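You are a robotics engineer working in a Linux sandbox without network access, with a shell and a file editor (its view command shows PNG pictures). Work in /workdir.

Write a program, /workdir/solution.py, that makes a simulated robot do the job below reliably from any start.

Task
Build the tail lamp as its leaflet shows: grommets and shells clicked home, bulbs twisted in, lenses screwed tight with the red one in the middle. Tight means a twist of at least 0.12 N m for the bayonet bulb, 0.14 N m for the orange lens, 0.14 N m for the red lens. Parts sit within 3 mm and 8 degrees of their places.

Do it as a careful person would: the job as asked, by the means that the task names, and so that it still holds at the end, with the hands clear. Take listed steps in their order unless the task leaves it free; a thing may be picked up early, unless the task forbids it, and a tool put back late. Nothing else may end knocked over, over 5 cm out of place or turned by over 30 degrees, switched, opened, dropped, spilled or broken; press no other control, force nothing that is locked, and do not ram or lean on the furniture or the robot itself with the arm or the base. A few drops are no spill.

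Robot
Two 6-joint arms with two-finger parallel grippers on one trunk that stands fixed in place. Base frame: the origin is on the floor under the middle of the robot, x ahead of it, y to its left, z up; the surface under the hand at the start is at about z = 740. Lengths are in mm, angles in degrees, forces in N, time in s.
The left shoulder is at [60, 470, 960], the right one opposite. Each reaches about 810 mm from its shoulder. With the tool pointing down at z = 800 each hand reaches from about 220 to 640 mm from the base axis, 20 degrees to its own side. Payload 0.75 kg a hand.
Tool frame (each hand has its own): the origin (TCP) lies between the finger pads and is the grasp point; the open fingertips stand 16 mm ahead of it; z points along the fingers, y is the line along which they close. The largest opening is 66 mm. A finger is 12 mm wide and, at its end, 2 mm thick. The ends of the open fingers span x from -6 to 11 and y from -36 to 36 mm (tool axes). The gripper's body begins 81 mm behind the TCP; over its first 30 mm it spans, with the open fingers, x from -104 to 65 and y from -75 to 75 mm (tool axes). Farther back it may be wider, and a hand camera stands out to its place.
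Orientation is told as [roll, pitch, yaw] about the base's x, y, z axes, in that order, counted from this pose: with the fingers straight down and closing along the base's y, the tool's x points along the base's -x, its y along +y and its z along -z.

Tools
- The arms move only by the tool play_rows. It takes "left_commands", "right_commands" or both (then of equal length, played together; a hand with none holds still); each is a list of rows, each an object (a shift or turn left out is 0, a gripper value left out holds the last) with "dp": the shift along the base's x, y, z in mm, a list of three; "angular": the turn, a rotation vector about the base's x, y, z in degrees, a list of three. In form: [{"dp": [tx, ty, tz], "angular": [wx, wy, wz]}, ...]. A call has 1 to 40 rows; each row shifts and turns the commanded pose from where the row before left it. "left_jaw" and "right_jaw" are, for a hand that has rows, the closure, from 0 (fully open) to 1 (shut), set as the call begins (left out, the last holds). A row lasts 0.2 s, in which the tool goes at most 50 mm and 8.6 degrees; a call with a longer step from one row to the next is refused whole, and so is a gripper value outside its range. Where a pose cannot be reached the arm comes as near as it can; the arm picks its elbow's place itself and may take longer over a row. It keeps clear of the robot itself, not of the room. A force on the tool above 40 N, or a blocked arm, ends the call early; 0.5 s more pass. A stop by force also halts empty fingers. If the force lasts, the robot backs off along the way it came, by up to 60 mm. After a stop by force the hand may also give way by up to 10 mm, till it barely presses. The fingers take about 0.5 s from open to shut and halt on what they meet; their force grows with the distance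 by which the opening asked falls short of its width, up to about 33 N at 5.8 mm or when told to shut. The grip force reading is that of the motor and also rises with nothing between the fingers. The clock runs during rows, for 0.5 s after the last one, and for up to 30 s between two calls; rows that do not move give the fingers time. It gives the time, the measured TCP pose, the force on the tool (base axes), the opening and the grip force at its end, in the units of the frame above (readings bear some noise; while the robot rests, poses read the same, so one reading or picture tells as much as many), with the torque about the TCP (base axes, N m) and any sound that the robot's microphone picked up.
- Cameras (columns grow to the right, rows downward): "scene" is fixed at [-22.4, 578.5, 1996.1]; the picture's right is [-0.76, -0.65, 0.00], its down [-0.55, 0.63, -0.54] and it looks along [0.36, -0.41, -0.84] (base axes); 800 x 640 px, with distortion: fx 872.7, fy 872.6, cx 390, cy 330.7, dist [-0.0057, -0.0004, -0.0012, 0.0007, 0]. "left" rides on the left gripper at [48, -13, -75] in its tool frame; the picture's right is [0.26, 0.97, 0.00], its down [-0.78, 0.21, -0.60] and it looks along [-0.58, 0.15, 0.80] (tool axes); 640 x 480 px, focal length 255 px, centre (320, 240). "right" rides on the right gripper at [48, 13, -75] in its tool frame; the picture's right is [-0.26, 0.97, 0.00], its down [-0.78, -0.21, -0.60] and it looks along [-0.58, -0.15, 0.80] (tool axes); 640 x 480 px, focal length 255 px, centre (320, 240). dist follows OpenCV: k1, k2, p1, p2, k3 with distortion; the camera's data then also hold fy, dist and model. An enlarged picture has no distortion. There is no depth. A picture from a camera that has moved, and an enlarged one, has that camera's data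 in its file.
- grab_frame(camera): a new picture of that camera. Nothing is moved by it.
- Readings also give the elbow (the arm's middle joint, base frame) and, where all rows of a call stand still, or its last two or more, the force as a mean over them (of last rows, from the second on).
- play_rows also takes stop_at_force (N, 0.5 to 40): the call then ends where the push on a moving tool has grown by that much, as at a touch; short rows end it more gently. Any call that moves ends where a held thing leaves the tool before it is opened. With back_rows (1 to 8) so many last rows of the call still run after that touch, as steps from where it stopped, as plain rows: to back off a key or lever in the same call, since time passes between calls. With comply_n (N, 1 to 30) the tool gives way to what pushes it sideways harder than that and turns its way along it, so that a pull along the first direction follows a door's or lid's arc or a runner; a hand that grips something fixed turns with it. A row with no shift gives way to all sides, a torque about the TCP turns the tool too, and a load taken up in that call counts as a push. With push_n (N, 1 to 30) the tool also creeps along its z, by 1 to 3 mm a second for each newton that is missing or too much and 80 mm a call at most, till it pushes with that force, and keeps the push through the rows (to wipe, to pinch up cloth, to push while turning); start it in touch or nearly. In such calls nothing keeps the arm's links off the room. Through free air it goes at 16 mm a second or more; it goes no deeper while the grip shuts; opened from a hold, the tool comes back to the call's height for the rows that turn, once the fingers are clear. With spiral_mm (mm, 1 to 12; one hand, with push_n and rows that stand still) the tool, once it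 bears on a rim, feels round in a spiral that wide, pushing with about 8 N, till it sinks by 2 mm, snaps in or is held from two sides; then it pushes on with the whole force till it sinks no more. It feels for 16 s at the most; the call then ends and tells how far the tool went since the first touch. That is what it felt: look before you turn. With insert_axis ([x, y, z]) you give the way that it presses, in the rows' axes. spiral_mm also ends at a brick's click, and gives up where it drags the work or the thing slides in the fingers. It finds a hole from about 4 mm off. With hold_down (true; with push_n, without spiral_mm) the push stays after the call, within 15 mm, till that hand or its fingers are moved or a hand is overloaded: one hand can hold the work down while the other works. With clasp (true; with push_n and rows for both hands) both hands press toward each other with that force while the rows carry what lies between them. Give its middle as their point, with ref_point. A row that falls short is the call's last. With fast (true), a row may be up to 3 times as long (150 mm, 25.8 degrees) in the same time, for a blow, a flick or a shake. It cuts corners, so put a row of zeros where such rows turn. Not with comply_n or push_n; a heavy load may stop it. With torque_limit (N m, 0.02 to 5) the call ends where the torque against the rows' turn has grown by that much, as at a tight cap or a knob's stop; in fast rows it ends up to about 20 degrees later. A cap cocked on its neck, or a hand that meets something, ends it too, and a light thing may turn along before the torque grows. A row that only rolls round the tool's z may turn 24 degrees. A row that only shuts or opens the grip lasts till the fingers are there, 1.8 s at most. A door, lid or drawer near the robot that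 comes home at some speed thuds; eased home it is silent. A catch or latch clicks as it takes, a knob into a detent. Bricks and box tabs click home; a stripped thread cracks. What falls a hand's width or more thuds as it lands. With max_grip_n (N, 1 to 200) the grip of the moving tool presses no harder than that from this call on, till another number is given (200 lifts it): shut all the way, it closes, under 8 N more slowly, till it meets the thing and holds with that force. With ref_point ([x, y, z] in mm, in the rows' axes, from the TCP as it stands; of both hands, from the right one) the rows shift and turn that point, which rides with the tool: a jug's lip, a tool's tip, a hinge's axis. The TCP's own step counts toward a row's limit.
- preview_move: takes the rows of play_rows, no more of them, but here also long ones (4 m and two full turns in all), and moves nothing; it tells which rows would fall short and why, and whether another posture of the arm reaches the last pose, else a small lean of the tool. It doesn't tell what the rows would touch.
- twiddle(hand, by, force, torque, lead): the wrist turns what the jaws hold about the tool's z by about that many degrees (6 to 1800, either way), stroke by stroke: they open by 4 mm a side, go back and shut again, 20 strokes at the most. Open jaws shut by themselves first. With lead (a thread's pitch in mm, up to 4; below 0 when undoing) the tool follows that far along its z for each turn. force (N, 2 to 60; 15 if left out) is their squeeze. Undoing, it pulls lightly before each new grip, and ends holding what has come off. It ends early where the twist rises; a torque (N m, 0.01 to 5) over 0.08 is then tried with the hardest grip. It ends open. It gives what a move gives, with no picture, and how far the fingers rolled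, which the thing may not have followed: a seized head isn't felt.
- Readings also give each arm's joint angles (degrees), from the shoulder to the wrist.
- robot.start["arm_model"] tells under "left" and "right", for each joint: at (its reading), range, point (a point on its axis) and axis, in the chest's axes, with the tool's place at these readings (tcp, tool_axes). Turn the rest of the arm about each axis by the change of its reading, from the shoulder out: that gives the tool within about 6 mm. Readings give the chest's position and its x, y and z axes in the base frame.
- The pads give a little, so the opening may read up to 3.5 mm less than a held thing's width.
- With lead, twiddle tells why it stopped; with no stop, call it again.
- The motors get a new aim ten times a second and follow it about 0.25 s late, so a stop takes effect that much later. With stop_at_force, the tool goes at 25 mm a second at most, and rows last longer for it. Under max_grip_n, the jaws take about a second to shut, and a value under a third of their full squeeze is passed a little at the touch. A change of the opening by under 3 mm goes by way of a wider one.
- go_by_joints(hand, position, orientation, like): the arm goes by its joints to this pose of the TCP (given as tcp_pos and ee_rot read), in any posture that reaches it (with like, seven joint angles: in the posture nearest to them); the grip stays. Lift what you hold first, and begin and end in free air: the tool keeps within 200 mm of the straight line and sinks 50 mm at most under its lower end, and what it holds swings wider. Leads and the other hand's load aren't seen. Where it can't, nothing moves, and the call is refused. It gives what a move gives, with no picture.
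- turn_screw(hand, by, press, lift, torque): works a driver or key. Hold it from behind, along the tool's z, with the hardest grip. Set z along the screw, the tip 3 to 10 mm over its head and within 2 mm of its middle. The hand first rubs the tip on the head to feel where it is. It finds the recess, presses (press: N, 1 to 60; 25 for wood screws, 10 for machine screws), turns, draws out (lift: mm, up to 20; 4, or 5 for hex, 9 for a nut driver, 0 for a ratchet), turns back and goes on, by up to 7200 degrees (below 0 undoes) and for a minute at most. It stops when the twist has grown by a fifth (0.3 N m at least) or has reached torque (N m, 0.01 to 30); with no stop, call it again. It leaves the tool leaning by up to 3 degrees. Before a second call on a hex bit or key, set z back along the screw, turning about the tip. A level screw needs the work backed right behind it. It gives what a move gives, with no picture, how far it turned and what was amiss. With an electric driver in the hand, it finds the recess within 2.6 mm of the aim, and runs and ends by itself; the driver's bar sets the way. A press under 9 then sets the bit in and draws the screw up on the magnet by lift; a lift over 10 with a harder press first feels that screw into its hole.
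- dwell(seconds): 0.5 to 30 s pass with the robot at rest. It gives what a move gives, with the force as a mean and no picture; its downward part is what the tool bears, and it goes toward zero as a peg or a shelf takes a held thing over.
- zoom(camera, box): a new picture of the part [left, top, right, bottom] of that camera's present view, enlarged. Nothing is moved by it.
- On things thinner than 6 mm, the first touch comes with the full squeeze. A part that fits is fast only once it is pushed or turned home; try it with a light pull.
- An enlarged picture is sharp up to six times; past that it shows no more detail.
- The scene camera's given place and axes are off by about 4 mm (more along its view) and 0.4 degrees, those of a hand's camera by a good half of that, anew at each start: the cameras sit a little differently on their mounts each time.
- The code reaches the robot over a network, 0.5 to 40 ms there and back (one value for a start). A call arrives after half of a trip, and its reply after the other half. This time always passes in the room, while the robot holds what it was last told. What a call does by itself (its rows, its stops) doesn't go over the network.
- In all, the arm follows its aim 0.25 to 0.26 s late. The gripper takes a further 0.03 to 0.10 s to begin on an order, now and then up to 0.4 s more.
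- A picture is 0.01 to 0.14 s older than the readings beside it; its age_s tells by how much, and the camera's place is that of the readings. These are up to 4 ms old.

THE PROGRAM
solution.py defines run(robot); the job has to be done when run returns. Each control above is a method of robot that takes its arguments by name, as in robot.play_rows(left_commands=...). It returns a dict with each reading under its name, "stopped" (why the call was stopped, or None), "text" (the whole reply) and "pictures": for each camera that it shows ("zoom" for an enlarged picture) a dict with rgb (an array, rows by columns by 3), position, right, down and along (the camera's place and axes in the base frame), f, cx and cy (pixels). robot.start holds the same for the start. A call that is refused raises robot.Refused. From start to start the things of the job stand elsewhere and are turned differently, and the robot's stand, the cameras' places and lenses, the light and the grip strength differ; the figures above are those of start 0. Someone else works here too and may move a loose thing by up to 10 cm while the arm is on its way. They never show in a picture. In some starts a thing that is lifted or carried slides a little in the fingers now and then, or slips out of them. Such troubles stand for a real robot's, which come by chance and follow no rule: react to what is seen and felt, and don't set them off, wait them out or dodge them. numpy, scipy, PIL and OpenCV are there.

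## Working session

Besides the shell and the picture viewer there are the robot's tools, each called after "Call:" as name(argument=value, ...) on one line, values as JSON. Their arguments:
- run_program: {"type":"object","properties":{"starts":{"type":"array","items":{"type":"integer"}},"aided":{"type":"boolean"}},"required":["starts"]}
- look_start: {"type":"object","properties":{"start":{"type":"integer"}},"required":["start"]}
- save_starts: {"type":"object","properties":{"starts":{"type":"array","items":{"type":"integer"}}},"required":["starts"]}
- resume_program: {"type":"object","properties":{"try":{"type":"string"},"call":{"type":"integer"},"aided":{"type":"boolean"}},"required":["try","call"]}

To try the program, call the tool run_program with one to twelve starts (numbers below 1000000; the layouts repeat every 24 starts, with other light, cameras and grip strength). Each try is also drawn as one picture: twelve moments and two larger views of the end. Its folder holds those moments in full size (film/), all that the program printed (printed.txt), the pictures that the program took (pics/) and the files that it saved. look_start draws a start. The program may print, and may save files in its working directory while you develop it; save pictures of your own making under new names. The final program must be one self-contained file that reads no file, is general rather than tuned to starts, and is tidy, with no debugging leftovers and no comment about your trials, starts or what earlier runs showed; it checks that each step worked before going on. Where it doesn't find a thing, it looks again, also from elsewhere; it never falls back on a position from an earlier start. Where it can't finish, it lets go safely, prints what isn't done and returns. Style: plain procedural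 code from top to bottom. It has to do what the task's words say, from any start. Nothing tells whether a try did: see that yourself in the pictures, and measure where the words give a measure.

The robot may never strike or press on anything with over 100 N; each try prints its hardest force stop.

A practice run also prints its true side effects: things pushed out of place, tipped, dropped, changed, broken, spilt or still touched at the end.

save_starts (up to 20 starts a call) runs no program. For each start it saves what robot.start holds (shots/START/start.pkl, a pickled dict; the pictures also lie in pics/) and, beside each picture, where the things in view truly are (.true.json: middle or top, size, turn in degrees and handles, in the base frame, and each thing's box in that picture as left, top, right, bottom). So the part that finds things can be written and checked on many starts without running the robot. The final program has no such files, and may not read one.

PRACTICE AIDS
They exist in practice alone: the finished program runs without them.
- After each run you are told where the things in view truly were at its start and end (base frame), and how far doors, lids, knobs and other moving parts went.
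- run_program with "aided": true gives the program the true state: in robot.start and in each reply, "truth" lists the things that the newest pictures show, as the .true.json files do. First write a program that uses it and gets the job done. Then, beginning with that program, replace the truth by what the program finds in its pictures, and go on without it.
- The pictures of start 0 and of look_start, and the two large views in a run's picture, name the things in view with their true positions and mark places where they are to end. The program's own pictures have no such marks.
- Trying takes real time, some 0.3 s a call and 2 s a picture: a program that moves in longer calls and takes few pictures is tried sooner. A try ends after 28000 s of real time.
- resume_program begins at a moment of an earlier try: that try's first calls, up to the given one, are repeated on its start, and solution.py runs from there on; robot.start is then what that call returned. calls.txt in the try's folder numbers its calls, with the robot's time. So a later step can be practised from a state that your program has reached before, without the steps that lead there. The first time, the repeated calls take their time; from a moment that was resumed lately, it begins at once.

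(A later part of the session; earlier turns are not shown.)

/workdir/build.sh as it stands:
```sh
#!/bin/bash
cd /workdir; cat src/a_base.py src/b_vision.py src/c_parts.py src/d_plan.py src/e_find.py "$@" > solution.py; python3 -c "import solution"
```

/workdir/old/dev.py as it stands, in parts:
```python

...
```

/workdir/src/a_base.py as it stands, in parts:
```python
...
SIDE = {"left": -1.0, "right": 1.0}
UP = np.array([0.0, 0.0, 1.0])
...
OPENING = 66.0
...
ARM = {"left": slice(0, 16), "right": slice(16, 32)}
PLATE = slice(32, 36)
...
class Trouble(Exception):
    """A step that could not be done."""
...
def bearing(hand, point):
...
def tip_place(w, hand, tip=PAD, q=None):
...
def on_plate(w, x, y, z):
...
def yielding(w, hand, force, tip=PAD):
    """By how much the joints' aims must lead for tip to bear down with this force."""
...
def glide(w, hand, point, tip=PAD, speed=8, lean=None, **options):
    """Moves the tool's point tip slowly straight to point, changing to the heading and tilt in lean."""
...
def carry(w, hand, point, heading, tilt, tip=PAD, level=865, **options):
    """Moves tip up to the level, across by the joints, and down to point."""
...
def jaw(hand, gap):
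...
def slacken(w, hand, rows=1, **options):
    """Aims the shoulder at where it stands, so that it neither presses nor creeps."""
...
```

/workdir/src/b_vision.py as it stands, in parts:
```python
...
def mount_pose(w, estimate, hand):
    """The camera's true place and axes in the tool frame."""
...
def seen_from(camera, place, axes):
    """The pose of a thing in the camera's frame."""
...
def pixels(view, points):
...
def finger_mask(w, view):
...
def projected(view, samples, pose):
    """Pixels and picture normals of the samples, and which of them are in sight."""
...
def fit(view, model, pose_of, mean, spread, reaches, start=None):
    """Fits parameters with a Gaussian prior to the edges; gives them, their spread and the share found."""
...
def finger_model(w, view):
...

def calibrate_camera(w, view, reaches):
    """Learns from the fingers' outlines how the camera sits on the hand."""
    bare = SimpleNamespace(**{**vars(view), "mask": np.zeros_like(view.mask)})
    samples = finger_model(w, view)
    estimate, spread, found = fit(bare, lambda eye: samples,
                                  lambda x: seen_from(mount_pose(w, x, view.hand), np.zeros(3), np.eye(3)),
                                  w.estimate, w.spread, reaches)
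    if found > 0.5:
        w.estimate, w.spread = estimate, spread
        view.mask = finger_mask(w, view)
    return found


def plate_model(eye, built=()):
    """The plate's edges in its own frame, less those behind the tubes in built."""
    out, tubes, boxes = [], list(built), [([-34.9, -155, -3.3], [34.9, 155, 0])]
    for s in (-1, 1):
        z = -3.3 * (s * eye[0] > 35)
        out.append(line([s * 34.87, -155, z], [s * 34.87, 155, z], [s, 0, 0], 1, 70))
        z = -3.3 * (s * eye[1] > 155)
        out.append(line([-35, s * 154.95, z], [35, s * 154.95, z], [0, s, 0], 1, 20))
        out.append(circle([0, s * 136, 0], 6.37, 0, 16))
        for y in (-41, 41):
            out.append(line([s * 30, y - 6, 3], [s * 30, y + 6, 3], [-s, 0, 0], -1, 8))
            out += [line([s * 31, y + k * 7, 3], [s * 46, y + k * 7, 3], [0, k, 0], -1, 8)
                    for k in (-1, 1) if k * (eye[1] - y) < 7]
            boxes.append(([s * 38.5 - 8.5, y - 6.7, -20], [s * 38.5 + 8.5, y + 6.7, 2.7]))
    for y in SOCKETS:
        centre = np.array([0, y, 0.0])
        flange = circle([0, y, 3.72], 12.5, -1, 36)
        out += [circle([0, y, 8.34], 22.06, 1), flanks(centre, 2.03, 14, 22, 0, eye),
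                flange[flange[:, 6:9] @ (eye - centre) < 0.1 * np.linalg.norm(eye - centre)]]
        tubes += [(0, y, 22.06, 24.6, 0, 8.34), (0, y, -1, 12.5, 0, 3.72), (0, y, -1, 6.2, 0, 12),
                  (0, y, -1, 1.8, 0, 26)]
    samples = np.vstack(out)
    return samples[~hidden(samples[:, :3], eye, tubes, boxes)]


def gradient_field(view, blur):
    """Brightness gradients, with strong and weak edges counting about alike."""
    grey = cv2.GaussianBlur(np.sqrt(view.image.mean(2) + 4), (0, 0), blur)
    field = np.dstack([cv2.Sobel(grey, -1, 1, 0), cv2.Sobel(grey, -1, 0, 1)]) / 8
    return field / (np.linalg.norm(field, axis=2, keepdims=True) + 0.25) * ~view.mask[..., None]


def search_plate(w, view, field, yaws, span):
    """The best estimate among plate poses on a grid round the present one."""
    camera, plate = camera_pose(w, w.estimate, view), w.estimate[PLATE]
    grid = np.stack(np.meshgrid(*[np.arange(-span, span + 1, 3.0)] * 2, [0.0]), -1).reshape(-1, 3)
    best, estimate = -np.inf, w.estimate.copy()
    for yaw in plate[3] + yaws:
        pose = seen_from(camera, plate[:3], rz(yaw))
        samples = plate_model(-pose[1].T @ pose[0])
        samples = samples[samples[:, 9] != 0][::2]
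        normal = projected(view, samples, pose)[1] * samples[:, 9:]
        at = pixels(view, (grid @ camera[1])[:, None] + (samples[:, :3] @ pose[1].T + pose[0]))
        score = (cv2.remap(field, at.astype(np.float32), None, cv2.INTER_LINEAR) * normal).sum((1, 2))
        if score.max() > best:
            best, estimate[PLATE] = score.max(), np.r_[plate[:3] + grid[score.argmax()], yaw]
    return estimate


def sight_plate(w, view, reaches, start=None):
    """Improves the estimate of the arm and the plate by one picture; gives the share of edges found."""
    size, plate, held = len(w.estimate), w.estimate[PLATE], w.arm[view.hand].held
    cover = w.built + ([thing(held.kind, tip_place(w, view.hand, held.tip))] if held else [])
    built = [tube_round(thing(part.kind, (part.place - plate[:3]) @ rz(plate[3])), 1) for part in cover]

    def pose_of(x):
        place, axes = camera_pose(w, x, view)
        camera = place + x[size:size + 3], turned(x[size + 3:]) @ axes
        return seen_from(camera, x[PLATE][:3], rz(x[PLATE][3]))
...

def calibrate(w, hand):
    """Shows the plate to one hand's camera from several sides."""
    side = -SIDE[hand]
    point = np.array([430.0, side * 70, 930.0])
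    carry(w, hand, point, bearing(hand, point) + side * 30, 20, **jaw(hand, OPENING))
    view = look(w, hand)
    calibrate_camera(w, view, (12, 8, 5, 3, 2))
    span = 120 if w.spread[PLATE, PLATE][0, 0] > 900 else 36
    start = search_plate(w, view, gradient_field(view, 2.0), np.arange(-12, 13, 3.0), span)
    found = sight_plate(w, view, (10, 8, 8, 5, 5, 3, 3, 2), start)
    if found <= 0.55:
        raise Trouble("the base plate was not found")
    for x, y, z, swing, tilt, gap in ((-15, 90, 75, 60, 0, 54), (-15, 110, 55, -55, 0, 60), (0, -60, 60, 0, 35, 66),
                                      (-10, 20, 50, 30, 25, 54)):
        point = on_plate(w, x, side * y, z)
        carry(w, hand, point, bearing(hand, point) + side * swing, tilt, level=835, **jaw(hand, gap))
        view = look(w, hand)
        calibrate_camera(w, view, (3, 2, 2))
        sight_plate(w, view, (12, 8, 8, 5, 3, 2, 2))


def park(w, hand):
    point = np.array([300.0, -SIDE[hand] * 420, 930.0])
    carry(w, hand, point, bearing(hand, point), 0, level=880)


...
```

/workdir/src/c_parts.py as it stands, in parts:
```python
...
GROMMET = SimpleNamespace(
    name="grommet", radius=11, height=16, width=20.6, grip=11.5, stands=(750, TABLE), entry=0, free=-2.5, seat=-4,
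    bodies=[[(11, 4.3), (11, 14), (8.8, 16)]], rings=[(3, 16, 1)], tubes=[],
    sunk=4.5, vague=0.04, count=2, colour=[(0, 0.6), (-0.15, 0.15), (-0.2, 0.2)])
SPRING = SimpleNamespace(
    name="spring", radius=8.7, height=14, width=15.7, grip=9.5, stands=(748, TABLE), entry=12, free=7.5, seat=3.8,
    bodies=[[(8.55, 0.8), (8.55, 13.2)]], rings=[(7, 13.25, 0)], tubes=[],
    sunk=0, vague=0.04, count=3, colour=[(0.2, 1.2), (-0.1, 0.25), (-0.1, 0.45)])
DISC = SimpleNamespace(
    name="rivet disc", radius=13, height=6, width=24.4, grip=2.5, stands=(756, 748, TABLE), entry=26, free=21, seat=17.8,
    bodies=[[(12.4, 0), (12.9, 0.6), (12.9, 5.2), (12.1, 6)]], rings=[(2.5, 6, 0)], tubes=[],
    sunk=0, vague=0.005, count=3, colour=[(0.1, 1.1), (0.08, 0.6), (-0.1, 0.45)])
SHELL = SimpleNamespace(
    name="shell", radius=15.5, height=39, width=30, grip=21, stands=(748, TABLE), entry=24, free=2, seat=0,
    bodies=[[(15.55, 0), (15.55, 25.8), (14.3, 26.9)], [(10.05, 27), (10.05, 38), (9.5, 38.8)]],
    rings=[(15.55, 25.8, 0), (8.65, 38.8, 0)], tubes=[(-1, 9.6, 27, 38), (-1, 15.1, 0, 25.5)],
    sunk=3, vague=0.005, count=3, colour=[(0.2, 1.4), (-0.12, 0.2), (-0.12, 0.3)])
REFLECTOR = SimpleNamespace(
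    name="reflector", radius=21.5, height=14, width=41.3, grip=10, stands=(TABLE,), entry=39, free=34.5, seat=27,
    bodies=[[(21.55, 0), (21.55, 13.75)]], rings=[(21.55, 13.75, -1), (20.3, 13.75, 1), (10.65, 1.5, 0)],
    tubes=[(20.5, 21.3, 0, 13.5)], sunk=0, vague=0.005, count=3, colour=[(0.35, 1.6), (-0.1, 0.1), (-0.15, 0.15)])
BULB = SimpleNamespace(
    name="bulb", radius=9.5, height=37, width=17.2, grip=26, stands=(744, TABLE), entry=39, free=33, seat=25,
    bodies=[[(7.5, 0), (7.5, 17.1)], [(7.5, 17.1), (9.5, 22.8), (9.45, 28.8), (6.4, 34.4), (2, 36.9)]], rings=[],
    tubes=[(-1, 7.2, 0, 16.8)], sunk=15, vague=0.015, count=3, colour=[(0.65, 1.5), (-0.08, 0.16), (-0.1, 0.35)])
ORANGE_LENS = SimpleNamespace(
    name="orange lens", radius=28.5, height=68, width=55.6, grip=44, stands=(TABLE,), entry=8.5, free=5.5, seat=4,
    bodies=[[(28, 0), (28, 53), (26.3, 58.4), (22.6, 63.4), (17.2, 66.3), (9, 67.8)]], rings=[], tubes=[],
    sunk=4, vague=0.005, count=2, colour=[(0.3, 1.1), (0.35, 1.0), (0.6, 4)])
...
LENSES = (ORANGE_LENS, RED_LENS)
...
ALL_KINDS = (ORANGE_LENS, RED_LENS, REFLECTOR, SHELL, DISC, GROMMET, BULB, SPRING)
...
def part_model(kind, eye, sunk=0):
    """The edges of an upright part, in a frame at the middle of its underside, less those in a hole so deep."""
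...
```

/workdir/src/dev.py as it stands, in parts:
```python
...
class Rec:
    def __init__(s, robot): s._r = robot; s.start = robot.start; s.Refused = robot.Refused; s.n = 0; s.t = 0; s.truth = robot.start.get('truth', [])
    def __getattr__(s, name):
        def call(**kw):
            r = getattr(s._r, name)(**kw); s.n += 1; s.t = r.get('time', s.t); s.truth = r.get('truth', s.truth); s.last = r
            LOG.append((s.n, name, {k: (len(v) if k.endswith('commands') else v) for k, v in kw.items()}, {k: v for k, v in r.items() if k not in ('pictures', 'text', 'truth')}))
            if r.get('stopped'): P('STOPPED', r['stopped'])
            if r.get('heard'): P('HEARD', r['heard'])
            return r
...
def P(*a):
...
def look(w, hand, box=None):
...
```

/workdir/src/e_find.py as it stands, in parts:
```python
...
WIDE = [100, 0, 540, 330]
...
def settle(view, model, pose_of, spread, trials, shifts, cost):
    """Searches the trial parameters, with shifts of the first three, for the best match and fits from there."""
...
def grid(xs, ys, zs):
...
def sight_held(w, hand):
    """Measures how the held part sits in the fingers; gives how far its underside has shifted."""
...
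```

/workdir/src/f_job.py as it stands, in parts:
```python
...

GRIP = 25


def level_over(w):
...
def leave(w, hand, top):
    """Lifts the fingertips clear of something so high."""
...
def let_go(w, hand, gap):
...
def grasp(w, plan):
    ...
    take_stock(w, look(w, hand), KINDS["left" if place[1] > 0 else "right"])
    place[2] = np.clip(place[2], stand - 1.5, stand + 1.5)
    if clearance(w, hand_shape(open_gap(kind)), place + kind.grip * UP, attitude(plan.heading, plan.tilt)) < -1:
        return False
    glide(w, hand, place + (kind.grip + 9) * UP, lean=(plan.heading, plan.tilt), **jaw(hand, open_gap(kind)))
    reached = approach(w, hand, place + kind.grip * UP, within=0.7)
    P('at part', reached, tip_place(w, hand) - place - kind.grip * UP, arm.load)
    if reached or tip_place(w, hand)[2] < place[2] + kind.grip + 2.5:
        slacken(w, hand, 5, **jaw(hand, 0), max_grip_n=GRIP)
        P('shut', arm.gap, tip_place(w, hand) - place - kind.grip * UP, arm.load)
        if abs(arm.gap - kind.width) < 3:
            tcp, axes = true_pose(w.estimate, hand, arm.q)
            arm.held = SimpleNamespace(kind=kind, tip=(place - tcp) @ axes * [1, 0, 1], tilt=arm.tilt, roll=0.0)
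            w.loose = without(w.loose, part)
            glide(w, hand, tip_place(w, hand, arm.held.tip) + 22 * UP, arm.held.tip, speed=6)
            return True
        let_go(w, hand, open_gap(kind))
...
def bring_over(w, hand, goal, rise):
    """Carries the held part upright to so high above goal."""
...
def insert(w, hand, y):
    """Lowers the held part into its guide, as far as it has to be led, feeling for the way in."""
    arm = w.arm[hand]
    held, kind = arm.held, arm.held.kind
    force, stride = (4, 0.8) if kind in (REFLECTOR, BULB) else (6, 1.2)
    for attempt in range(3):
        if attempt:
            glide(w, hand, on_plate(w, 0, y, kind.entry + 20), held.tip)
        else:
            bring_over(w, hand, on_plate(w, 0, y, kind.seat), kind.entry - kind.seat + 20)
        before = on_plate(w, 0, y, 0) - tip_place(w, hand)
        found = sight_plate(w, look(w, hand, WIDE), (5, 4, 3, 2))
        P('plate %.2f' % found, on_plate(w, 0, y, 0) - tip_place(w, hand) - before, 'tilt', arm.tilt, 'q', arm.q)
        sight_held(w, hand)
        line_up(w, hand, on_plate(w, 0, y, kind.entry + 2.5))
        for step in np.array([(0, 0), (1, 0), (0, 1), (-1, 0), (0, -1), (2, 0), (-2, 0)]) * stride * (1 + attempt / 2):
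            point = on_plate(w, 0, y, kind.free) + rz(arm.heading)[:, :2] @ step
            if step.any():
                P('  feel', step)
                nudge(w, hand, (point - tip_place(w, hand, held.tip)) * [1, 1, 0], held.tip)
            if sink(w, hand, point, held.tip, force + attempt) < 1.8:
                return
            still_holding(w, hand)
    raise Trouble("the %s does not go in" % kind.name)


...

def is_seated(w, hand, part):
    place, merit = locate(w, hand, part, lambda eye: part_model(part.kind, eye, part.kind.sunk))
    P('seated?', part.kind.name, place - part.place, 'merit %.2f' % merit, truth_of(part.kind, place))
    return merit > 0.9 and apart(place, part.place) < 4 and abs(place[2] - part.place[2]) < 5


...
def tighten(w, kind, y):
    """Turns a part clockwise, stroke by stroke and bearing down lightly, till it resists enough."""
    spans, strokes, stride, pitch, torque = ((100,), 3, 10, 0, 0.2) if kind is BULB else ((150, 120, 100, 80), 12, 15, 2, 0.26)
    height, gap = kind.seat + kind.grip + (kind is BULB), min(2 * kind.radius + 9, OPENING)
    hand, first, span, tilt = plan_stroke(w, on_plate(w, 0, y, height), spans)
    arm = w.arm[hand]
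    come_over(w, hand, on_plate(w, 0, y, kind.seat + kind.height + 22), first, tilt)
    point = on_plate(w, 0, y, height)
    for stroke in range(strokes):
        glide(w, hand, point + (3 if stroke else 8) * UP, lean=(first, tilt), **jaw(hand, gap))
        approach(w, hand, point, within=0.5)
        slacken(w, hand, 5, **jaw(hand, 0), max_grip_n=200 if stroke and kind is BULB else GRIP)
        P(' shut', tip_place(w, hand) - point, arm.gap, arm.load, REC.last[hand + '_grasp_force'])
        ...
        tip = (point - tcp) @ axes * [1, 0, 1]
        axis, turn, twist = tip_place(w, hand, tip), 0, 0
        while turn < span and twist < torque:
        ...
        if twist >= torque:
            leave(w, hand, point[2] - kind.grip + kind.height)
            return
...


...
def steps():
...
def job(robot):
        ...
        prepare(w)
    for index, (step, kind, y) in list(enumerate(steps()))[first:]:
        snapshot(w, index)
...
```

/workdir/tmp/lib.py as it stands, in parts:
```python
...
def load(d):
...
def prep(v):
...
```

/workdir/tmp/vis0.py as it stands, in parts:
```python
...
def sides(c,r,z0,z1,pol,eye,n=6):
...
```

```bash
cd /workdir; python3 - <<'E'
import re
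p='src/b_vision.py'; s=open(p).read()
old=s[s.index('def calibrate_camera'):s.index('def plate_model')]
new='''def gradient_field(view, blur):
    """Brightness gradients, with strong and weak edges counting about alike."""
    grey = cv2.GaussianBlur(np.sqrt(view.image.mean(2) + 4), (0, 0), blur)
    field = np.dstack([cv2.Sobel(grey, -1, 1, 0), cv2.Sobel(grey, -1, 0, 1)]) / 8
    return field / (np.linalg.norm(field, axis=2, keepdims=True) + 0.25) * ~view.mask[..., None]


def search_camera(w, view, samples):
    """The best estimate among places of the camera on a grid round the present one."""
    place, axes = seen_from(mount_pose(w, w.estimate, view.hand), np.zeros(3), np.eye(3))
    shifts = np.mgrid[-7:7.1:0.7, -7:7.1:0.7, -8:8.1].reshape(3, -1).T
    normal = projected(view, samples, (place, axes))[1]
    at = pixels(view, (place - shifts @ axes.T)[:, None] + samples[:, :3] @ axes.T)
    score = (cv2.remap(gradient_field(view, 1.5), at.astype(np.float32), None, cv2.INTER_LINEAR) * normal).sum(2).mean(1)
    estimate = w.estimate.copy()
    estimate[ARM[view.hand]][9:12] += shifts[(score - 0.001 * (shifts ** 2).sum(1)).argmax()]
    return estimate


def calibrate_camera(w, view, search=False):
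    """Learns from the fingers' outlines how the camera sits on the hand; tells whether they were found."""
    bare = SimpleNamespace(**{**vars(view), "mask": np.zeros_like(view.mask)})
    samples = finger_model(w, view)
    estimate, spread, found = fit(bare, lambda eye: samples,
                                  lambda x: seen_from(mount_pose(w, x, view.hand), np.zeros(3), np.eye(3)),
                                  w.estimate, w.spread, (3, 3, 2, 2), search_camera(w, bare, samples) if search else None)
    if found > 0.75:
        w.estimate, w.spread = estimate, spread
        view.mask = finger_mask(w, view)
    return found > 0.75


'''
s=s.replace(old,new)
i=s.rindex('def gradient_field'); j=s.index('def search_plate'); s=s[:i]+s[j:]
old=s[s.index('def calibrate(w, hand)'):s.index('def park')]
new='''def find_plate(w, hand):
    """Looks from one place after another till the hand's camera has made out the fingers and the plate."""
    side = -SIDE[hand]
    for x, y, z, swing in ((430, 70, 930, 30), (400, 20, 950, 0), (470, 120, 950, 50), (380, 130, 990, 10)):
        point = np.array([x, side * y, z], float)
        carry(w, hand, point, bearing(hand, point) + side * swing, 20, **jaw(hand, OPENING))
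        view = look(w, hand)
        if calibrate_camera(w, view, search=True):
            span = 120 if w.spread[PLATE, PLATE][0, 0] > 900 else 36
            start = search_plate(w, view, gradient_field(view, 2.0), np.arange(-12, 13, 3.0), span)
            if sight_plate(w, view, (10, 8, 8, 5, 5, 3, 3, 2), start) > 0.55:
                return
    raise Trouble("the base plate was not found")


def calibrate(w, hand):
    """Shows the plate to one hand's camera from several sides."""
    side = -SIDE[hand]
    find_plate(w, hand)
    for x, y, z, swing, tilt, gap in ((-15, 90, 75, 60, 0, 54), (-15, 110, 55, -55, 0, 60), (0, -60, 60, 0, 35, 66),
                                      (-10, 20, 50, 30, 25, 54)):
        point = on_plate(w, x, side * y, z)
        carry(w, hand, point, bearing(hand, point) + side * swing, tilt, level=835, **jaw(hand, gap))
        view = look(w, hand)
        calibrate_camera(w, view)
        found = sight_plate(w, view, (12, 8, 8, 5, 3, 2, 2))
        P('calibrate', hand, '%.2f' % found)


'''
s=s.replace(old,new); open(p,'w').write(s)

p='src/f_job.py'; s=open(p).read()
s=s.replace('''    for attempt in range(3):
        if attempt:
            glide(w, hand, on_plate(w, 0, y, kind.entry + 20), held.tip)
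        else:
            bring_over(w, hand, on_plate(w, 0, y, kind.seat), kind.entry - kind.seat + 20)
''','''    clear = kind.entry + (45 if kind in LENSES else 20)
    for attempt in range(3):
        if attempt:
            glide(w, hand, on_plate(w, 0, y, clear), held.tip)
        else:
            bring_over(w, hand, on_plate(w, 0, y, kind.seat), clear - kind.seat)
''')
s=s.replace('''kind.entry + 2.5))
''','''kind.entry + 2.5))
        if kind is BULB:
            slacken(w, hand, 3, max_grip_n=LIGHT)
            P('light', arm.gap, REC.last[hand + '_grasp_force'])
''')
s=s.replace('''force + attempt) < 1.8:
                return
''','''force + attempt) < 1.8:
                if kind is BULB:
                    P('slid', sight_held(w, hand), REC.last[hand + '_grasp_force'])
                return
''')
s=s.replace('GRIP = 25\n','GRIP = 25\nLIGHT = 9\n')
s=s.replace("stride, pitch, torque = ((100,), 3, 10, 0, 0.2) if kind is BULB else ((150, 120, 100, 80), 12, 15, 2, 0.26)","stride, pitch, torque = ((110, 100), 3, 10, 0, 0.2) if kind is BULB else ((150, 120, 100, 80), 12, 15, 2, 0.235)")
s=s.replace('''    for stroke in range(strokes):
''','''    twists = [0, 0]
    for stroke in range(strokes):
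''')
s=s.replace("max_grip_n=200 if stroke and kind is BULB else GRIP)","max_grip_n=GRIP)")
old=s[s.index("        axis, turn, twist = "):s.index("            leave(w, hand, point[2] - kind.grip + kind.height)")]
new='''        axis, turn = tip_place(w, hand, tip), 0
        while turn < span and np.mean(twists[-2:]) < torque:
            turn = min(turn + (stride if twists[-1] < 0.13 else 6), span)
            glide(w, hand, axis - pitch * turn / 360 * UP, tip, lean=(first - turn, tilt), lead=yielding(w, hand, 4.5),
                  max_grip_n=200 if kind is BULB else GRIP)
            twists.append(arm.twist)
            P('  turn', turn, tip_place(w, hand, tip) - axis, arm.load, REC.last[hand + '_grasp_force'], arm.twist)
        let_go(w, hand, gap)
        if np.mean(twists[-2:]) >= torque:
'''
s=s.replace(old,new)
s=s.replace("    for index, (step, kind, y) in list(enumerate(steps()))[first:]:","    for index, (step, kind, y) in list(enumerate(steps()))[first:globals().get('LAST')]:")
open(p,'w').write(s)
E
grep "STEP 19" runs/027_start32/notes.txt runs/027_start33/notes.txt; echo "RESUME=('027_start33',19); LAST=25" > src/xr.py; ./build.sh src/f_job.py src/xr.py src/dev.py
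```

```text
runs/027_start32/notes.txt:[472 589s] ==== STEP 19 put_in bulb 82.0
runs/027_start33/notes.txt:[491 612s] ==== STEP 19 put_in bulb 82.0
```

Call:
resume_program(try="027_start33", call=491, aided=true)

```text
start 33: the program ran to its end; ended at 641 s after 23 calls; force stops 0; side effects: lb bulb is still touched; picture: runs/028_start33/film.png
truly, at the start (base frame, mm): coil spring middle [419.0, 331.0, 755.0], turned -75.0 degrees; brown rivet disc middle [475.0, 346.0, 759.0], turned -75.0 degrees; chrome reflector middle [552.0, -158.0, 747.0], turned -100.0 degrees; coil spring middle [435.0, 273.0, 755.0], turned -5.0 degrees; brown rivet disc middle [491.0, 288.0, 759.0], turned -50.0 degrees; chrome reflector middle [618.0, -274.0, 747.0], turned -93.0 degrees; coil spring middle [450.0, 215.0, 755.0], turned 65.0 degrees; brown rivet disc middle [506.0, 231.0, 759.0], turned -25.0 degrees; chrome reflector middle [534.0, -314.0, 747.0], turned -82.0 degrees; holder shell middle [531.0, 361.0, 767.0], turned -75.0 degrees; bayonet bulb middle [466.0, -178.0, 762.0], turned -101.0 degrees; orange lens middle [699.0, -255.0, 774.0], turned -98.0 degrees; holder shell middle [547.0, 304.0, 767.0], turned -75.0 degrees; bayonet bulb middle [457.0, -222.0, 762.0], turned -101.0 degrees; red lens middle [619.0, -44.0, 774.0], turned -89.0 degrees; holder shell middle [562.0, 246.0, 767.0], turned -75.0 degrees
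truly, at the end (base frame, mm): coil spring middle [495.0, -57.0, 777.0], turned -33.0 degrees; brown rivet disc middle [495.0, 107.0, 787.0], turned -86.0 degrees; chrome reflector middle [495.0, -57.0, 800.0], turned -64.0 degrees; coil spring middle [495.0, 107.0, 777.0], turned -12.0 degrees; brown rivet disc middle [495.0, 24.0, 787.0], turned -70.0 degrees; chrome reflector middle [495.0, 25.0, 800.0], turned -63.0 degrees; coil spring middle [495.0, 25.0, 777.0], turned 56.0 degrees; brown rivet disc middle [495.0, -57.0, 787.0], turned -89.0 degrees; chrome reflector middle [495.0, 107.0, 800.0], turned -85.0 degrees; holder shell middle [495.0, -57.0, 786.0], turned -71.0 degrees; bayonet bulb middle [467.0, -176.0, 762.0], turned -101.0 degrees; orange lens middle [699.0, -255.0, 774.0], turned -98.0 degrees; holder shell middle [495.0, 25.0, 786.0], turned -100.0 degrees; bayonet bulb middle [458.0, -221.0, 762.0], turned -101.0 degrees; red lens middle [619.0, -44.0, 774.0], turned -89.0 degrees; holder shell middle [495.0, 107.0, 786.0], turned -86.0 degrees
KeyError: 'right_grasp_force'
```

```bash
cd /workdir; cat runs/028_start33/notes.txt | cut -c1-200; grep -n "REC.last" src/*.py | cut -c1-170
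```

```text
[491 0s] ==== STEP 19 put_in bulb 82.0
[493 617s] locate bulb right tilt 44 44 [ 456. -262.  745.] [1.9 3.9 1. ] merit 1.46 TRUE [458.0, -221.0, 762.0] tilt 0
[498 622s] at part True [0.1 0.1 0.8] 1.9
[499 624s] shut 17.0 [-0.2 -0.1  0.4] -0.8
[502 631s] plate 0.94 [-0.1  0.1  0.3] tilt 44 q [53.  59.4 41.3 -1.8 37.2  1.5]
[503 631s] held bulb near [-1.  -0.2 -0.1 -0.7  5.3] -0.000 1.36 far [-0.9 -0.1 -0.3 -0.9  5.7] 0.003 1.38
[508 636s] held bulb near [-0.1  0.2 -0.  -0.   1.1] 0.002 1.31 far [-0.1  0.1 -0.  -0.1  0.4] 0.002 1.31
[509 637s] light 17.5 11.6
[509 637s]   sink [ 0.  -0.9 10. ] 0.2 17.5
[510 638s]   sink [ 0.1 -0.5  5.1] 1.7 17.5
[511 639s]   sink [ 0.3 -0.2  4.8] 2.2 17.5
[512 640s]   sink [ 1.2 -0.2  2.2] 0.9 17.5
[513 641s]   sink [ 1.  -0.1  0.4] 0.6 17.5
[514 641s] held bulb near [-0.2 -0.2  0.  -0.5 -1. ] 0.007 1.19 far [-0.3  0.   0.  -0.8  0. ] 0.006 1.17
Traceback (most recent call last):
  File "solution.py", line 1460, in run
    _job(REC)
    ~~~~^^^^^
  File "solution.py", line 1412, in job
    persist(w, step, kind, y)
    ~~~~~~~^^^^^^^^^^^^^^^^^^
  File "solution.py", line 1361, in persist
    step(w, kind, y)
    ~~~~^^^^^^^^^^^^
  File "solution.py", line 1233, in put_in
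    insert(w, hand, y)
    ~~~~~~^^^^^^^^^^^^
  File "solution.py", line 1209, in insert
    P('slid', sight_held(w, hand), REC.last[hand + '_grasp_force'])
                                   ~~~~~~~~^^^^^^^^^^^^^^^^^^^^^^^
KeyError: 'right_grasp_force'
src/f_job.py:170:            P('light', arm.gap, REC.last[hand + '_grasp_force'])
src/f_job.py:178:                    P('slid', sight_held(w, hand), REC.last[hand + '_grasp_force'])
src/f_job.py:286:        P(' shut', tip_place(w, hand) - point, arm.gap, arm.load, REC.last[hand + '_grasp_force'])
src/f_job.py:297:            P('  turn', turn, tip_place(w, hand, tip) - axis, arm.load, REC.last[hand + '_grasp_force'], arm.twist)
```

```bash
cd /workdir; sed -i "s/s.truth = r.get('truth', s.truth); s.last = r/s.truth = r.get('truth', s.truth); s.last = r if 'left_grasp_force' in r else s.last/; s/s._r = robot; s.start = robot.start;/s._r = robot; s.start = s.last = robot.start;/" src/dev.py; ./build.sh src/f_job.py src/xr.py src/dev.py
```

```text
(no output)
```

Call:
resume_program(try="027_start33", call=491, aided=true)

```text
start 33: the program ran to its end; ended at 875 s after 178 calls; force stops 0; side effects: none; picture: runs/029_start33/film.png
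truly, at the start (base frame, mm): coil spring middle [419.0, 331.0, 755.0], turned -75.0 degrees; brown rivet disc middle [475.0, 346.0, 759.0], turned -75.0 degrees; chrome reflector middle [552.0, -158.0, 747.0], turned -100.0 degrees; coil spring middle [435.0, 273.0, 755.0], turned -5.0 degrees; brown rivet disc middle [491.0, 288.0, 759.0], turned -50.0 degrees; chrome reflector middle [618.0, -274.0, 747.0], turned -93.0 degrees; coil spring middle [450.0, 215.0, 755.0], turned 65.0 degrees; brown rivet disc middle [506.0, 231.0, 759.0], turned -25.0 degrees; chrome reflector middle [534.0, -314.0, 747.0], turned -82.0 degrees; holder shell middle [531.0, 361.0, 767.0], turned -75.0 degrees; bayonet bulb middle [466.0, -178.0, 762.0], turned -101.0 degrees; orange lens middle [699.0, -255.0, 774.0], turned -98.0 degrees; holder shell middle [547.0, 304.0, 767.0], turned -75.0 degrees; bayonet bulb middle [457.0, -222.0, 762.0], turned -101.0 degrees; red lens middle [619.0, -44.0, 774.0], turned -89.0 degrees; holder shell middle [562.0, 246.0, 767.0], turned -75.0 degrees
truly, at the end (base frame, mm): chrome reflector middle [494.0, -57.0, 800.0], turned -64.0 degrees; chrome reflector middle [495.0, 25.0, 800.0], turned -57.0 degrees; chrome reflector middle [495.0, 106.0, 800.0], turned -86.0 degrees; holder shell middle [495.0, -57.0, 786.0], turned -71.0 degrees; bayonet bulb middle [495.0, 25.0, 809.0], turned 151.0 degrees; orange lens middle [699.0, -255.0, 774.0], turned -98.0 degrees; holder shell middle [495.0, 25.0, 786.0], turned -100.0 degrees; bayonet bulb middle [495.0, -57.0, 809.0], turned -160.0 degrees; red lens middle [619.0, -44.0, 774.0], turned -89.0 degrees; holder shell middle [495.0, 107.0, 786.0], turned -86.0 degrees; bayonet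 bulb middle [495.0, 107.0, 809.0], turned -177.0 degrees; orange lens middle [628.0, -383.0, 774.0], turned -79.0 degrees; mounting grommet middle [495.0, -111.0, 768.0], turned -114.0 degrees; mounting grommet middle [495.0, 161.0, 768.0], turned -39.0 degrees; bulb rest middle [451.0, -265.0, 748.0], turned -101.0 degrees; parts board middle [491.0, 288.0, 750.0], turned -75.0 degrees
all done
```

```bash
cd /workdir; python3 tmp/stat2.py '029_*' bulb; grep -E "light|slid|held|HEARD|TROUBLE|STEP" runs/029_start33/notes.txt | cut -c1-150 | head -40; sed -n '/STEP 22/,$p' runs/029_start33/notes.txt | cut -c1-90
```

```text
start33 19 t44 0.0,-0.3,5.8/-0 0.2,0.4,5.4/1 0.6,0.5,5.1/2 1.6,0.1,4.0/3 1.6,0.2,3.7/2 1.3,0.1,3.3/3 0.1,-1.6,-1.2/0
start33 20 t26 -0.1,0.2,9.6/0 -0.7,0.2,7.0/0 -0.4,-0.4,5.6/1 0.7,-0.2,4.6/4 1.5,-0.1,3.5/2 0.9,-0.9,-0.9/1
start33 21 t11 0.4,-0.9,8.2/-1 -0.1,-0.6,6.7/0 -0.1,-0.7,4.9/1 0.9,0.1,3.9/2 1.3,0.6,2.3/2 1.0,-0.6,0.8/1 -0.0,-1.0,-1.6/1
[491 0s] ==== STEP 19 put_in bulb 82.0
[504 632s] held bulb near [ 0.1 -0.4  0.  -1.1  5.8] 0.015 1.42 far [-1.  -0.1  0.7 -1.3  6.4] 0.004 1.41
[515 641s] held bulb near [0.3 0.1 0.1 0.4 0.5] 0.010 1.36 far [0.3 0.1 0.1 0.4 0.5] 0.010 1.34
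[516 643s] light 17.5 10.9
[523 648s] held bulb near [ 0.1 -0.2  0.   0.8 -0.9] -0.002 0.91 far [ 1.   0.1 -0.3 -6.7  0.5] 0.008 1.07
[523 648s] slid 4.0953959311727095 10.8
[526 651s] ==== STEP 20 put_in bulb 0.0
[538 670s] held bulb near [-0.6 -0.3  1.  -0.4  5.1] 0.004 1.41 far [-0.9 -0.2  1.3 -0.5  5.5] 0.000 1.42
[541 673s] held bulb near [-0.1  0.1  0.  -0.1  0.5] 0.004 1.44 far [ 0.9  0.1 -0.9  0.2  0.8] 0.014 1.42
[542 674s] light 17.6 10.9
[548 679s] held bulb near [ 0.2  0.4 -0.  -2.3  1.5] 0.007 1.05 far [ 0.1 -0.1 -0.6 -4.7 -0.4] 0.015 1.10
[548 679s] slid 1.2115269288580592 11.6
[551 682s] ==== STEP 21 put_in bulb -82.0
[564 700s] held bulb near [ 0.1 -0.2 -0.7 -0.2  0.8] 0.017 1.30 far [-0.5 -0.2  0.3 -0.3  0.5] 0.008 1.31
[568 704s] held bulb near [-0.5 -0.1  0.1 -1.2 -0.4] 0.018 1.39 far [-0.3 -0.1 -0.2 -1.1 -0.3] 0.021 1.40
[569 706s] light 17.5 10.8
[576 711s] held bulb near [ 0.3  0.   0.1 -4.4  0.4] 0.012 1.18 far [ 0.1 -0.1  0.3 -6.3 -0.1] 0.011 1.23
[576 711s] slid 2.266876282933935 11.5
[579 714s] ==== STEP 22 tighten bulb 82.0
[601 752s] ==== STEP 23 tighten bulb 0.0
[633 806s] ==== STEP 24 tighten bulb -82.0
[579 714s] ==== STEP 22 tighten bulb 82.0
[582 724s] over left 0 plate 0.84 [0.2 0.5 0. ]
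[589 731s]  shut [ 1.  0. -4.] 17.4 3.4 23.2
[590 733s]   turn 10 [ 0.1  0.2 -0.1] 8.1 22.9 -0.01
[591 735s]   turn 20 [-0.   0.3 -0.3] 9.7 23.2 0.05
[592 736s]   turn 30 [ 0.2  0.2 -0.5] 8.6 22.8 -0.03
[593 738s]   turn 40 [ 0.2  0.4 -0.7] 4.0 22.8 0.04
[594 740s]   turn 50 [ 0.1  0.4 -0.8] 9.0 22.6 0.08
[595 742s]   turn 60 [ 0.2  0.3 -0.8] 9.6 22.5 0.12
[596 744s]   turn 70 [ 0.3  0.3 -1. ] 7.8 22.7 0.11
[597 745s]   turn 80 [ 0.4 -0.1 -1.2] 9.4 22.9 0.17
[598 747s]   turn 86 [ 0.9 -1.1 -1.2] 11.8 22.9 0.2
[599 749s]   turn 92 [ 0.8 -1.5 -1.2] 5.6 23.1 0.24
[601 752s] ==== STEP 23 tighten bulb 0.0
[603 757s] over left 17 plate 0.88 [ 0.   0.1 -0.4]
[608 763s]  shut [-0.2 -0.3 -1.5] 17.5 -0.1 23.0
[609 764s]   turn 10 [ 0.   0.3 -1.3] 4.0 23.1 0.04
[610 766s]   turn 20 [-0.   0.5 -1.4] 3.9 22.2 0.02
[611 768s]   turn 30 [-0.1  0.5 -1.4] 1.7 21.8 0.04
[612 770s]   turn 40 [-0.   0.6 -1.6] 3.4 22.4 -0.01
[613 772s]   turn 50 [-0.   0.6 -1.8] 6.0 22.3 -0.01
[614 773s]   turn 60 [-0.   0.7 -1.9] 4.8 22.2 0.03
[615 775s]   turn 70 [ 0.2  0.8 -2. ] 5.7 22.2 0.04
[616 777s]   turn 80 [ 0.3  0.7 -2.1] 8.6 23.4 0.14
[617 778s]   turn 86 [ 0.3  0.6 -2.2] 7.2 22.8 0.16
[618 780s]   turn 92 [ 0.3  0.3 -2.2] 5.4 22.9 0.13
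[619 782s]   turn 98 [ 0.3  0.4 -2.4] 5.2 22.9 0.19
[620 784s]   turn 100 [ 0.3  0.2 -2.4] 6.1 22.2 0.15
[627 796s]  shut [ 0.1  0.4 -0.8] 17.1 -1.5 22.5
[628 797s]   turn 6 [ 0.5  0.  -0. ] 4.1 23.6 0.16
[629 799s]   turn 12 [ 0.4  0.  -0.2] -0.2 23.4 0.12
[630 801s]   turn 22 [ 1.2 -0.1 -0.2] 3.0 23.7 0.23
[631 803s]   turn 28 [ 1.8 -0.4 -0.3] 1.3 23.4 0.21
[633 806s] ==== STEP 24 tighten bulb -82.0
[636 816s] over right 9 plate 0.90 [-0.3  0.2  0.2]
[642 826s]  shut [ 0.8  0.5 -1. ] 17.1 0.5 23.3
[643 827s]   turn 10 [-0.1 -0.1 -0.1] -2.1 22.5 -0.02
[644 829s]   turn 20 [ 0.1 -0.2 -0.3] 0.8 23.2 0.05
[645 831s]   turn 30 [ 0.1 -0.4 -0.5] 1.2 22.4 0.07
[646 833s]   turn 40 [ 0.1 -0.5 -0.4] -3.4 22.9 0.02
[647 834s]   turn 50 [ 0.1 -0.6 -0.5] -7.7 23.2 0.06
[648 836s]   turn 60 [ 0.6 -0.2 -0.7] 4.4 23.1 0.11
[649 838s]   turn 70 [ 0.2 -0.4 -0.9] -6.3 22.7 0.12
[650 840s]   turn 80 [ 1.3 -0.1 -1. ] 3.8 23.2 0.14
[651 841s]   turn 86 [ 0.8 -0.6 -1.1] 0.7 22.0 0.15
[652 843s]   turn 92 [ 1.  -0.6 -1.1] 3.9 22.7 0.15
[653 845s]   turn 98 [ 1.5 -0.5 -1.4] 3.8 22.0 0.16
[654 847s]   turn 104 [ 1.9 -0.8 -1.4] 0.2 22.3 0.2
[655 848s]   turn 110 [ 1.5 -1.  -1.3] 0.4 22.7 0.16
[663 861s]  shut [ 0.8  0.2 -2.5] 17.3 0.8 22.5
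[664 863s]   turn 6 [ 0.  -0.4 -0.1] -1.7 22.1 0.1
[665 864s]   turn 16 [ 0.  -0.  -0.2] 1.7 22.5 0.18
[666 866s]   turn 22 [ 0.   0.1 -0.3] 1.8 22.2 0.25
[669 874s] ALL DONE
```

```bash
cd /workdir; cat > tmp/zs.py <<'E'
import pickle,sys,numpy as np
np.set_printoptions(precision=1,suppress=True,linewidth=200)
def show(d,a,b,hand):
    L=pickle.load(open(f'/workdir/runs/{d}/log.pkl','rb'))[0]
    print(d)
    for n,name,kw,r in L:
        if a<=n<=b and hand+'_tcp_pos' in r: print(n,name,kw,np.array(r[hand+'_tcp_pos']),r[hand+'_contact_force'][2],r[hand+'_joint angles'])
show('029_start33',582,589,'left')
show('027_start26',505,514,'right')
show('027_start39',503,509,'right')
show('027_start39',575,583,'left')
E
python3 tmp/zs.py
```

```text
029_start33
583 play_rows {'left_commands': 7, 'left_jaw': 0.5757575757575757} [500.  109.7 833.6] 1.8 [39.8, 53.6, 0.0, 47.3, -1.4, 79.9, 52.6]
584 play_rows {'left_commands': 2} [500.4 109.3 830.8] 1.8 [39.8, 53.9, 0.0, 47.4, -1.4, 79.5, 52.6]
585 play_rows {'left_commands': 1} [498.4 111.1 826.4] 0.8 [39.8, 54.1, 0.0, 47.7, -1.4, 79.7, 52.6]
586 play_rows {'left_commands': 1} [497.9 110.9 825.4] 0.5 [39.8, 54.2, 0.0, 47.7, -1.3, 79.7, 52.6]
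587 play_rows {'left_commands': 1} [498.5 110.4 824.7] 0.1 [39.8, 54.3, 0.0, 47.6, -1.3, 79.5, 52.6]
588 play_rows {'left_commands': 1} [499.  109.9 824.8] -0.2 [39.8, 54.4, 0.0, 47.4, -1.3, 79.5, 52.6]
589 play_rows {'left_commands': 5, 'left_jaw': 1.0, 'max_grip_n': 25} [500.5 109.7 823.9] 3.4 [39.7, 54.5, 0.0, 47.4, -1.4, 79.0, 52.7]
027_start26
505 play_rows {'right_commands': 1} [493.8 103.5 841.2] 1.2 [53.0, 60.3, 0.0, 43.5, -0.7, 32.7, -0.9]
506 play_rows {'right_commands': 1} [492.6 103.8 838.4] 2.8 [53.0, 60.5, 0.0, 43.5, -0.1, 32.7, -1.7]
507 play_rows {'right_commands': 1} [493.4 102.2 838.1] 0.3 [53.0, 60.5, 0.0, 43.3, -0.8, 33.2, -1.2]
508 play_rows {'right_commands': 1} [493.7 102.  838. ] 2.0 [53.0, 60.6, 0.0, 43.3, -0.9, 33.2, -1.1]
509 play_rows {'right_commands': 1} [494.3 103.1 838.2] 1.9 [53.0, 60.6, 0.0, 43.2, -0.9, 32.7, -0.9]
511 play_rows {'right_commands': 1} [493.2 103.7 837.4] 1.1 [53.0, 60.7, 0.0, 43.3, -0.3, 32.7, -1.6]
512 play_rows {'right_commands': 1} [494.5 102.5 836.6] 2.6 [52.9, 60.6, 0.0, 43.5, -0.9, 32.5, -1.2]
513 play_rows {'right_commands': 1} [494.6 102.6 836.1] 3.0 [52.9, 60.6, 0.0, 43.8, -0.6, 32.1, -1.3]
514 play_rows {'right_commands': 1} [492.8 101.5 833.5] 0.4 [52.9, 60.6, 0.0, 43.9, -0.4, 32.7, -1.3]
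027_start39
505 play_rows {'right_commands': 6} [493.8  28.  855.8] -0.6 [48.7, 55.0, 0.0, 44.0, 0.9, 56.2, -3.5]
506 play_rows {'right_commands': 2} [491.5  25.3 844.6] 2.0 [48.7, 55.7, 0.0, 44.4, 0.9, 56.3, -3.3]
507 play_rows {'right_commands': 2} [492.5  26.6 844.8] 1.3 [48.7, 55.9, 0.0, 44.0, 1.0, 56.2, -3.2]
508 play_rows {'right_commands': 1} [493.2  28.1 843.3] 0.7 [48.7, 55.9, 0.0, 44.4, 1.1, 55.1, -3.4]
509 play_rows {'right_commands': 1} [492.7  25.6 843.4] -0.6 [48.7, 55.9, 0.0, 44.2, 0.8, 56.0, -3.4]
027_start39
575 play_rows {'left_commands': 20, 'left_jaw': 0.0} [489.4  19.4 861. ] -0.1 [48.7, 58.4, 0.0, 33.7, -7.5, 77.7, 53.3]
577 play_rows {'left_commands': 7, 'left_jaw': 0.5757575757575757} [491.7  18.2 838. ] 0.1 [48.7, 59.5, 0.0, 35.9, -7.7, 74.0, 54.2]
578 play_rows {'left_commands': 2} [492.3  17.1 834.4] 0.3 [48.6, 60.3, 0.0, 34.9, -7.5, 74.2, 54.1]
579 play_rows {'left_commands': 1} [492.8  16.5 832.9] 1.7 [48.6, 60.8, 0.0, 34.2, -7.5, 74.4, 54.1]
580 play_rows {'left_commands': 1} [491.3  18.2 824.8] -0.1 [48.6, 61.0, 0.0, 35.3, -7.5, 73.7, 54.1]
581 play_rows {'left_commands': 1} [492.3  17.2 828. ] 0.3 [48.6, 61.0, 0.0, 34.9, -7.5, 73.8, 54.1]
582 play_rows {'left_commands': 5, 'left_jaw': 1.0, 'max_grip_n': 25} [492.   16.7 829.4] -0.6 [48.6, 60.6, 0.0, 35.3, -7.3, 73.6, 54.3]
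583 play_rows {'left_commands': 6} [490.4  17.3 828.6] 0.1 [48.3, 58.0, 0.0, 40.7, -6.3, 69.3, 44.4]
```

```bash
cd /workdir; cat > tmp/neg.py <<'E'
from lib import *
import lib, collections
lib.P=lambda *a:None
order=[SPRING,DISC,SHELL,REFLECTOR,BULB,ORANGE_LENS]
res=collections.defaultdict(list)
def ev(v,kind,place):
    steps=np.arange(-8.4,8.5,0.7)
    m,s=settle(v,lambda eye: part_model(kind,eye,kind.sunk),lambda x: seen_from(v.cam,place+x,np.eye(3)),[3,3,2],[np.zeros(3)],grid(steps,steps,[0]),0.004)
    return m,np.hypot(*s[:2]),s[2]
for d in ('24','27','31','33','43','47'):
    L,V,S=load('027_start'+d)
    k=0
    for i,v in enumerate(V):
        if 'is_seated' not in v.caller: continue
        nb=next((u.built for u in V[i+1:] if len(u.built)>len(v.built)),None)
        if nb is None: continue
        name,place=nb[len(v.built)]
        kind={k.name:k for k in ALL_KINDS}[name]; prep(v)
        base=place-kind.seat*UP
        if kind in order[:-1]:
            nk=order[order.index(kind)+1]; res[nk.name].append(ev(v,nk,base+nk.seat*UP))
        if kind is SPRING:
            u=next(u for u in V[:i][::-1] if u.box==WIDE); prep(u); w=u.w
            res['spring'].append(ev(u,SPRING,base+3.8*UP))
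            res['grommet'].append(ev(u,GROMMET,on_plate(w,0,82*np.sign(base[1]-25+1)+0,-4)))
for k,r in res.items():
    r=np.array(r); r=r[np.argsort(-r[:,0])]; print(k,len(r),r[:5].round(2).tolist())
E
cd tmp; python3 neg.py
```

```text
rivet disc 18 [[1.09, 6.85, -0.45], [1.09, 4.65, 0.59], [1.09, 3.18, -0.64], [1.04, 7.27, -0.5], [1.03, 7.4, -1.68]]
spring 18 [[1.14, 4.18, -2.26], [1.11, 4.04, -1.81], [1.06, 5.46, -1.14], [1.06, 4.5, -0.9], [1.06, 4.29, -1.68]]
grommet 18 [[1.16, 3.71, 1.13], [1.14, 6.05, -0.67], [1.13, 4.42, 0.15], [1.12, 4.74, 0.41], [1.09, 5.38, 0.14]]
shell 18 [[0.95, 4.29, -0.8], [0.9, 3.92, -0.06], [0.88, 4.31, -0.23], [0.83, 6.55, 1.18], [0.79, 5.1, 1.49]]
reflector 18 [[0.6, 4.63, -0.13], [0.55, 7.23, -0.3], [0.55, 4.52, -1.7], [0.54, 7.75, -0.74], [0.53, 7.5, -0.33]]
bulb 18 [[1.24, 7.01, -4.29], [1.1, 6.61, -0.21], [1.02, 3.29, -0.89], [1.0, 6.18, 0.21], [1.0, 10.7, 1.46]]
orange lens 18 [[0.47, 7.99, 1.59], [0.35, 9.78, 0.74], [0.35, 10.97, -0.54], [0.35, 6.99, 0.36], [0.35, 10.51, -0.23]]
```

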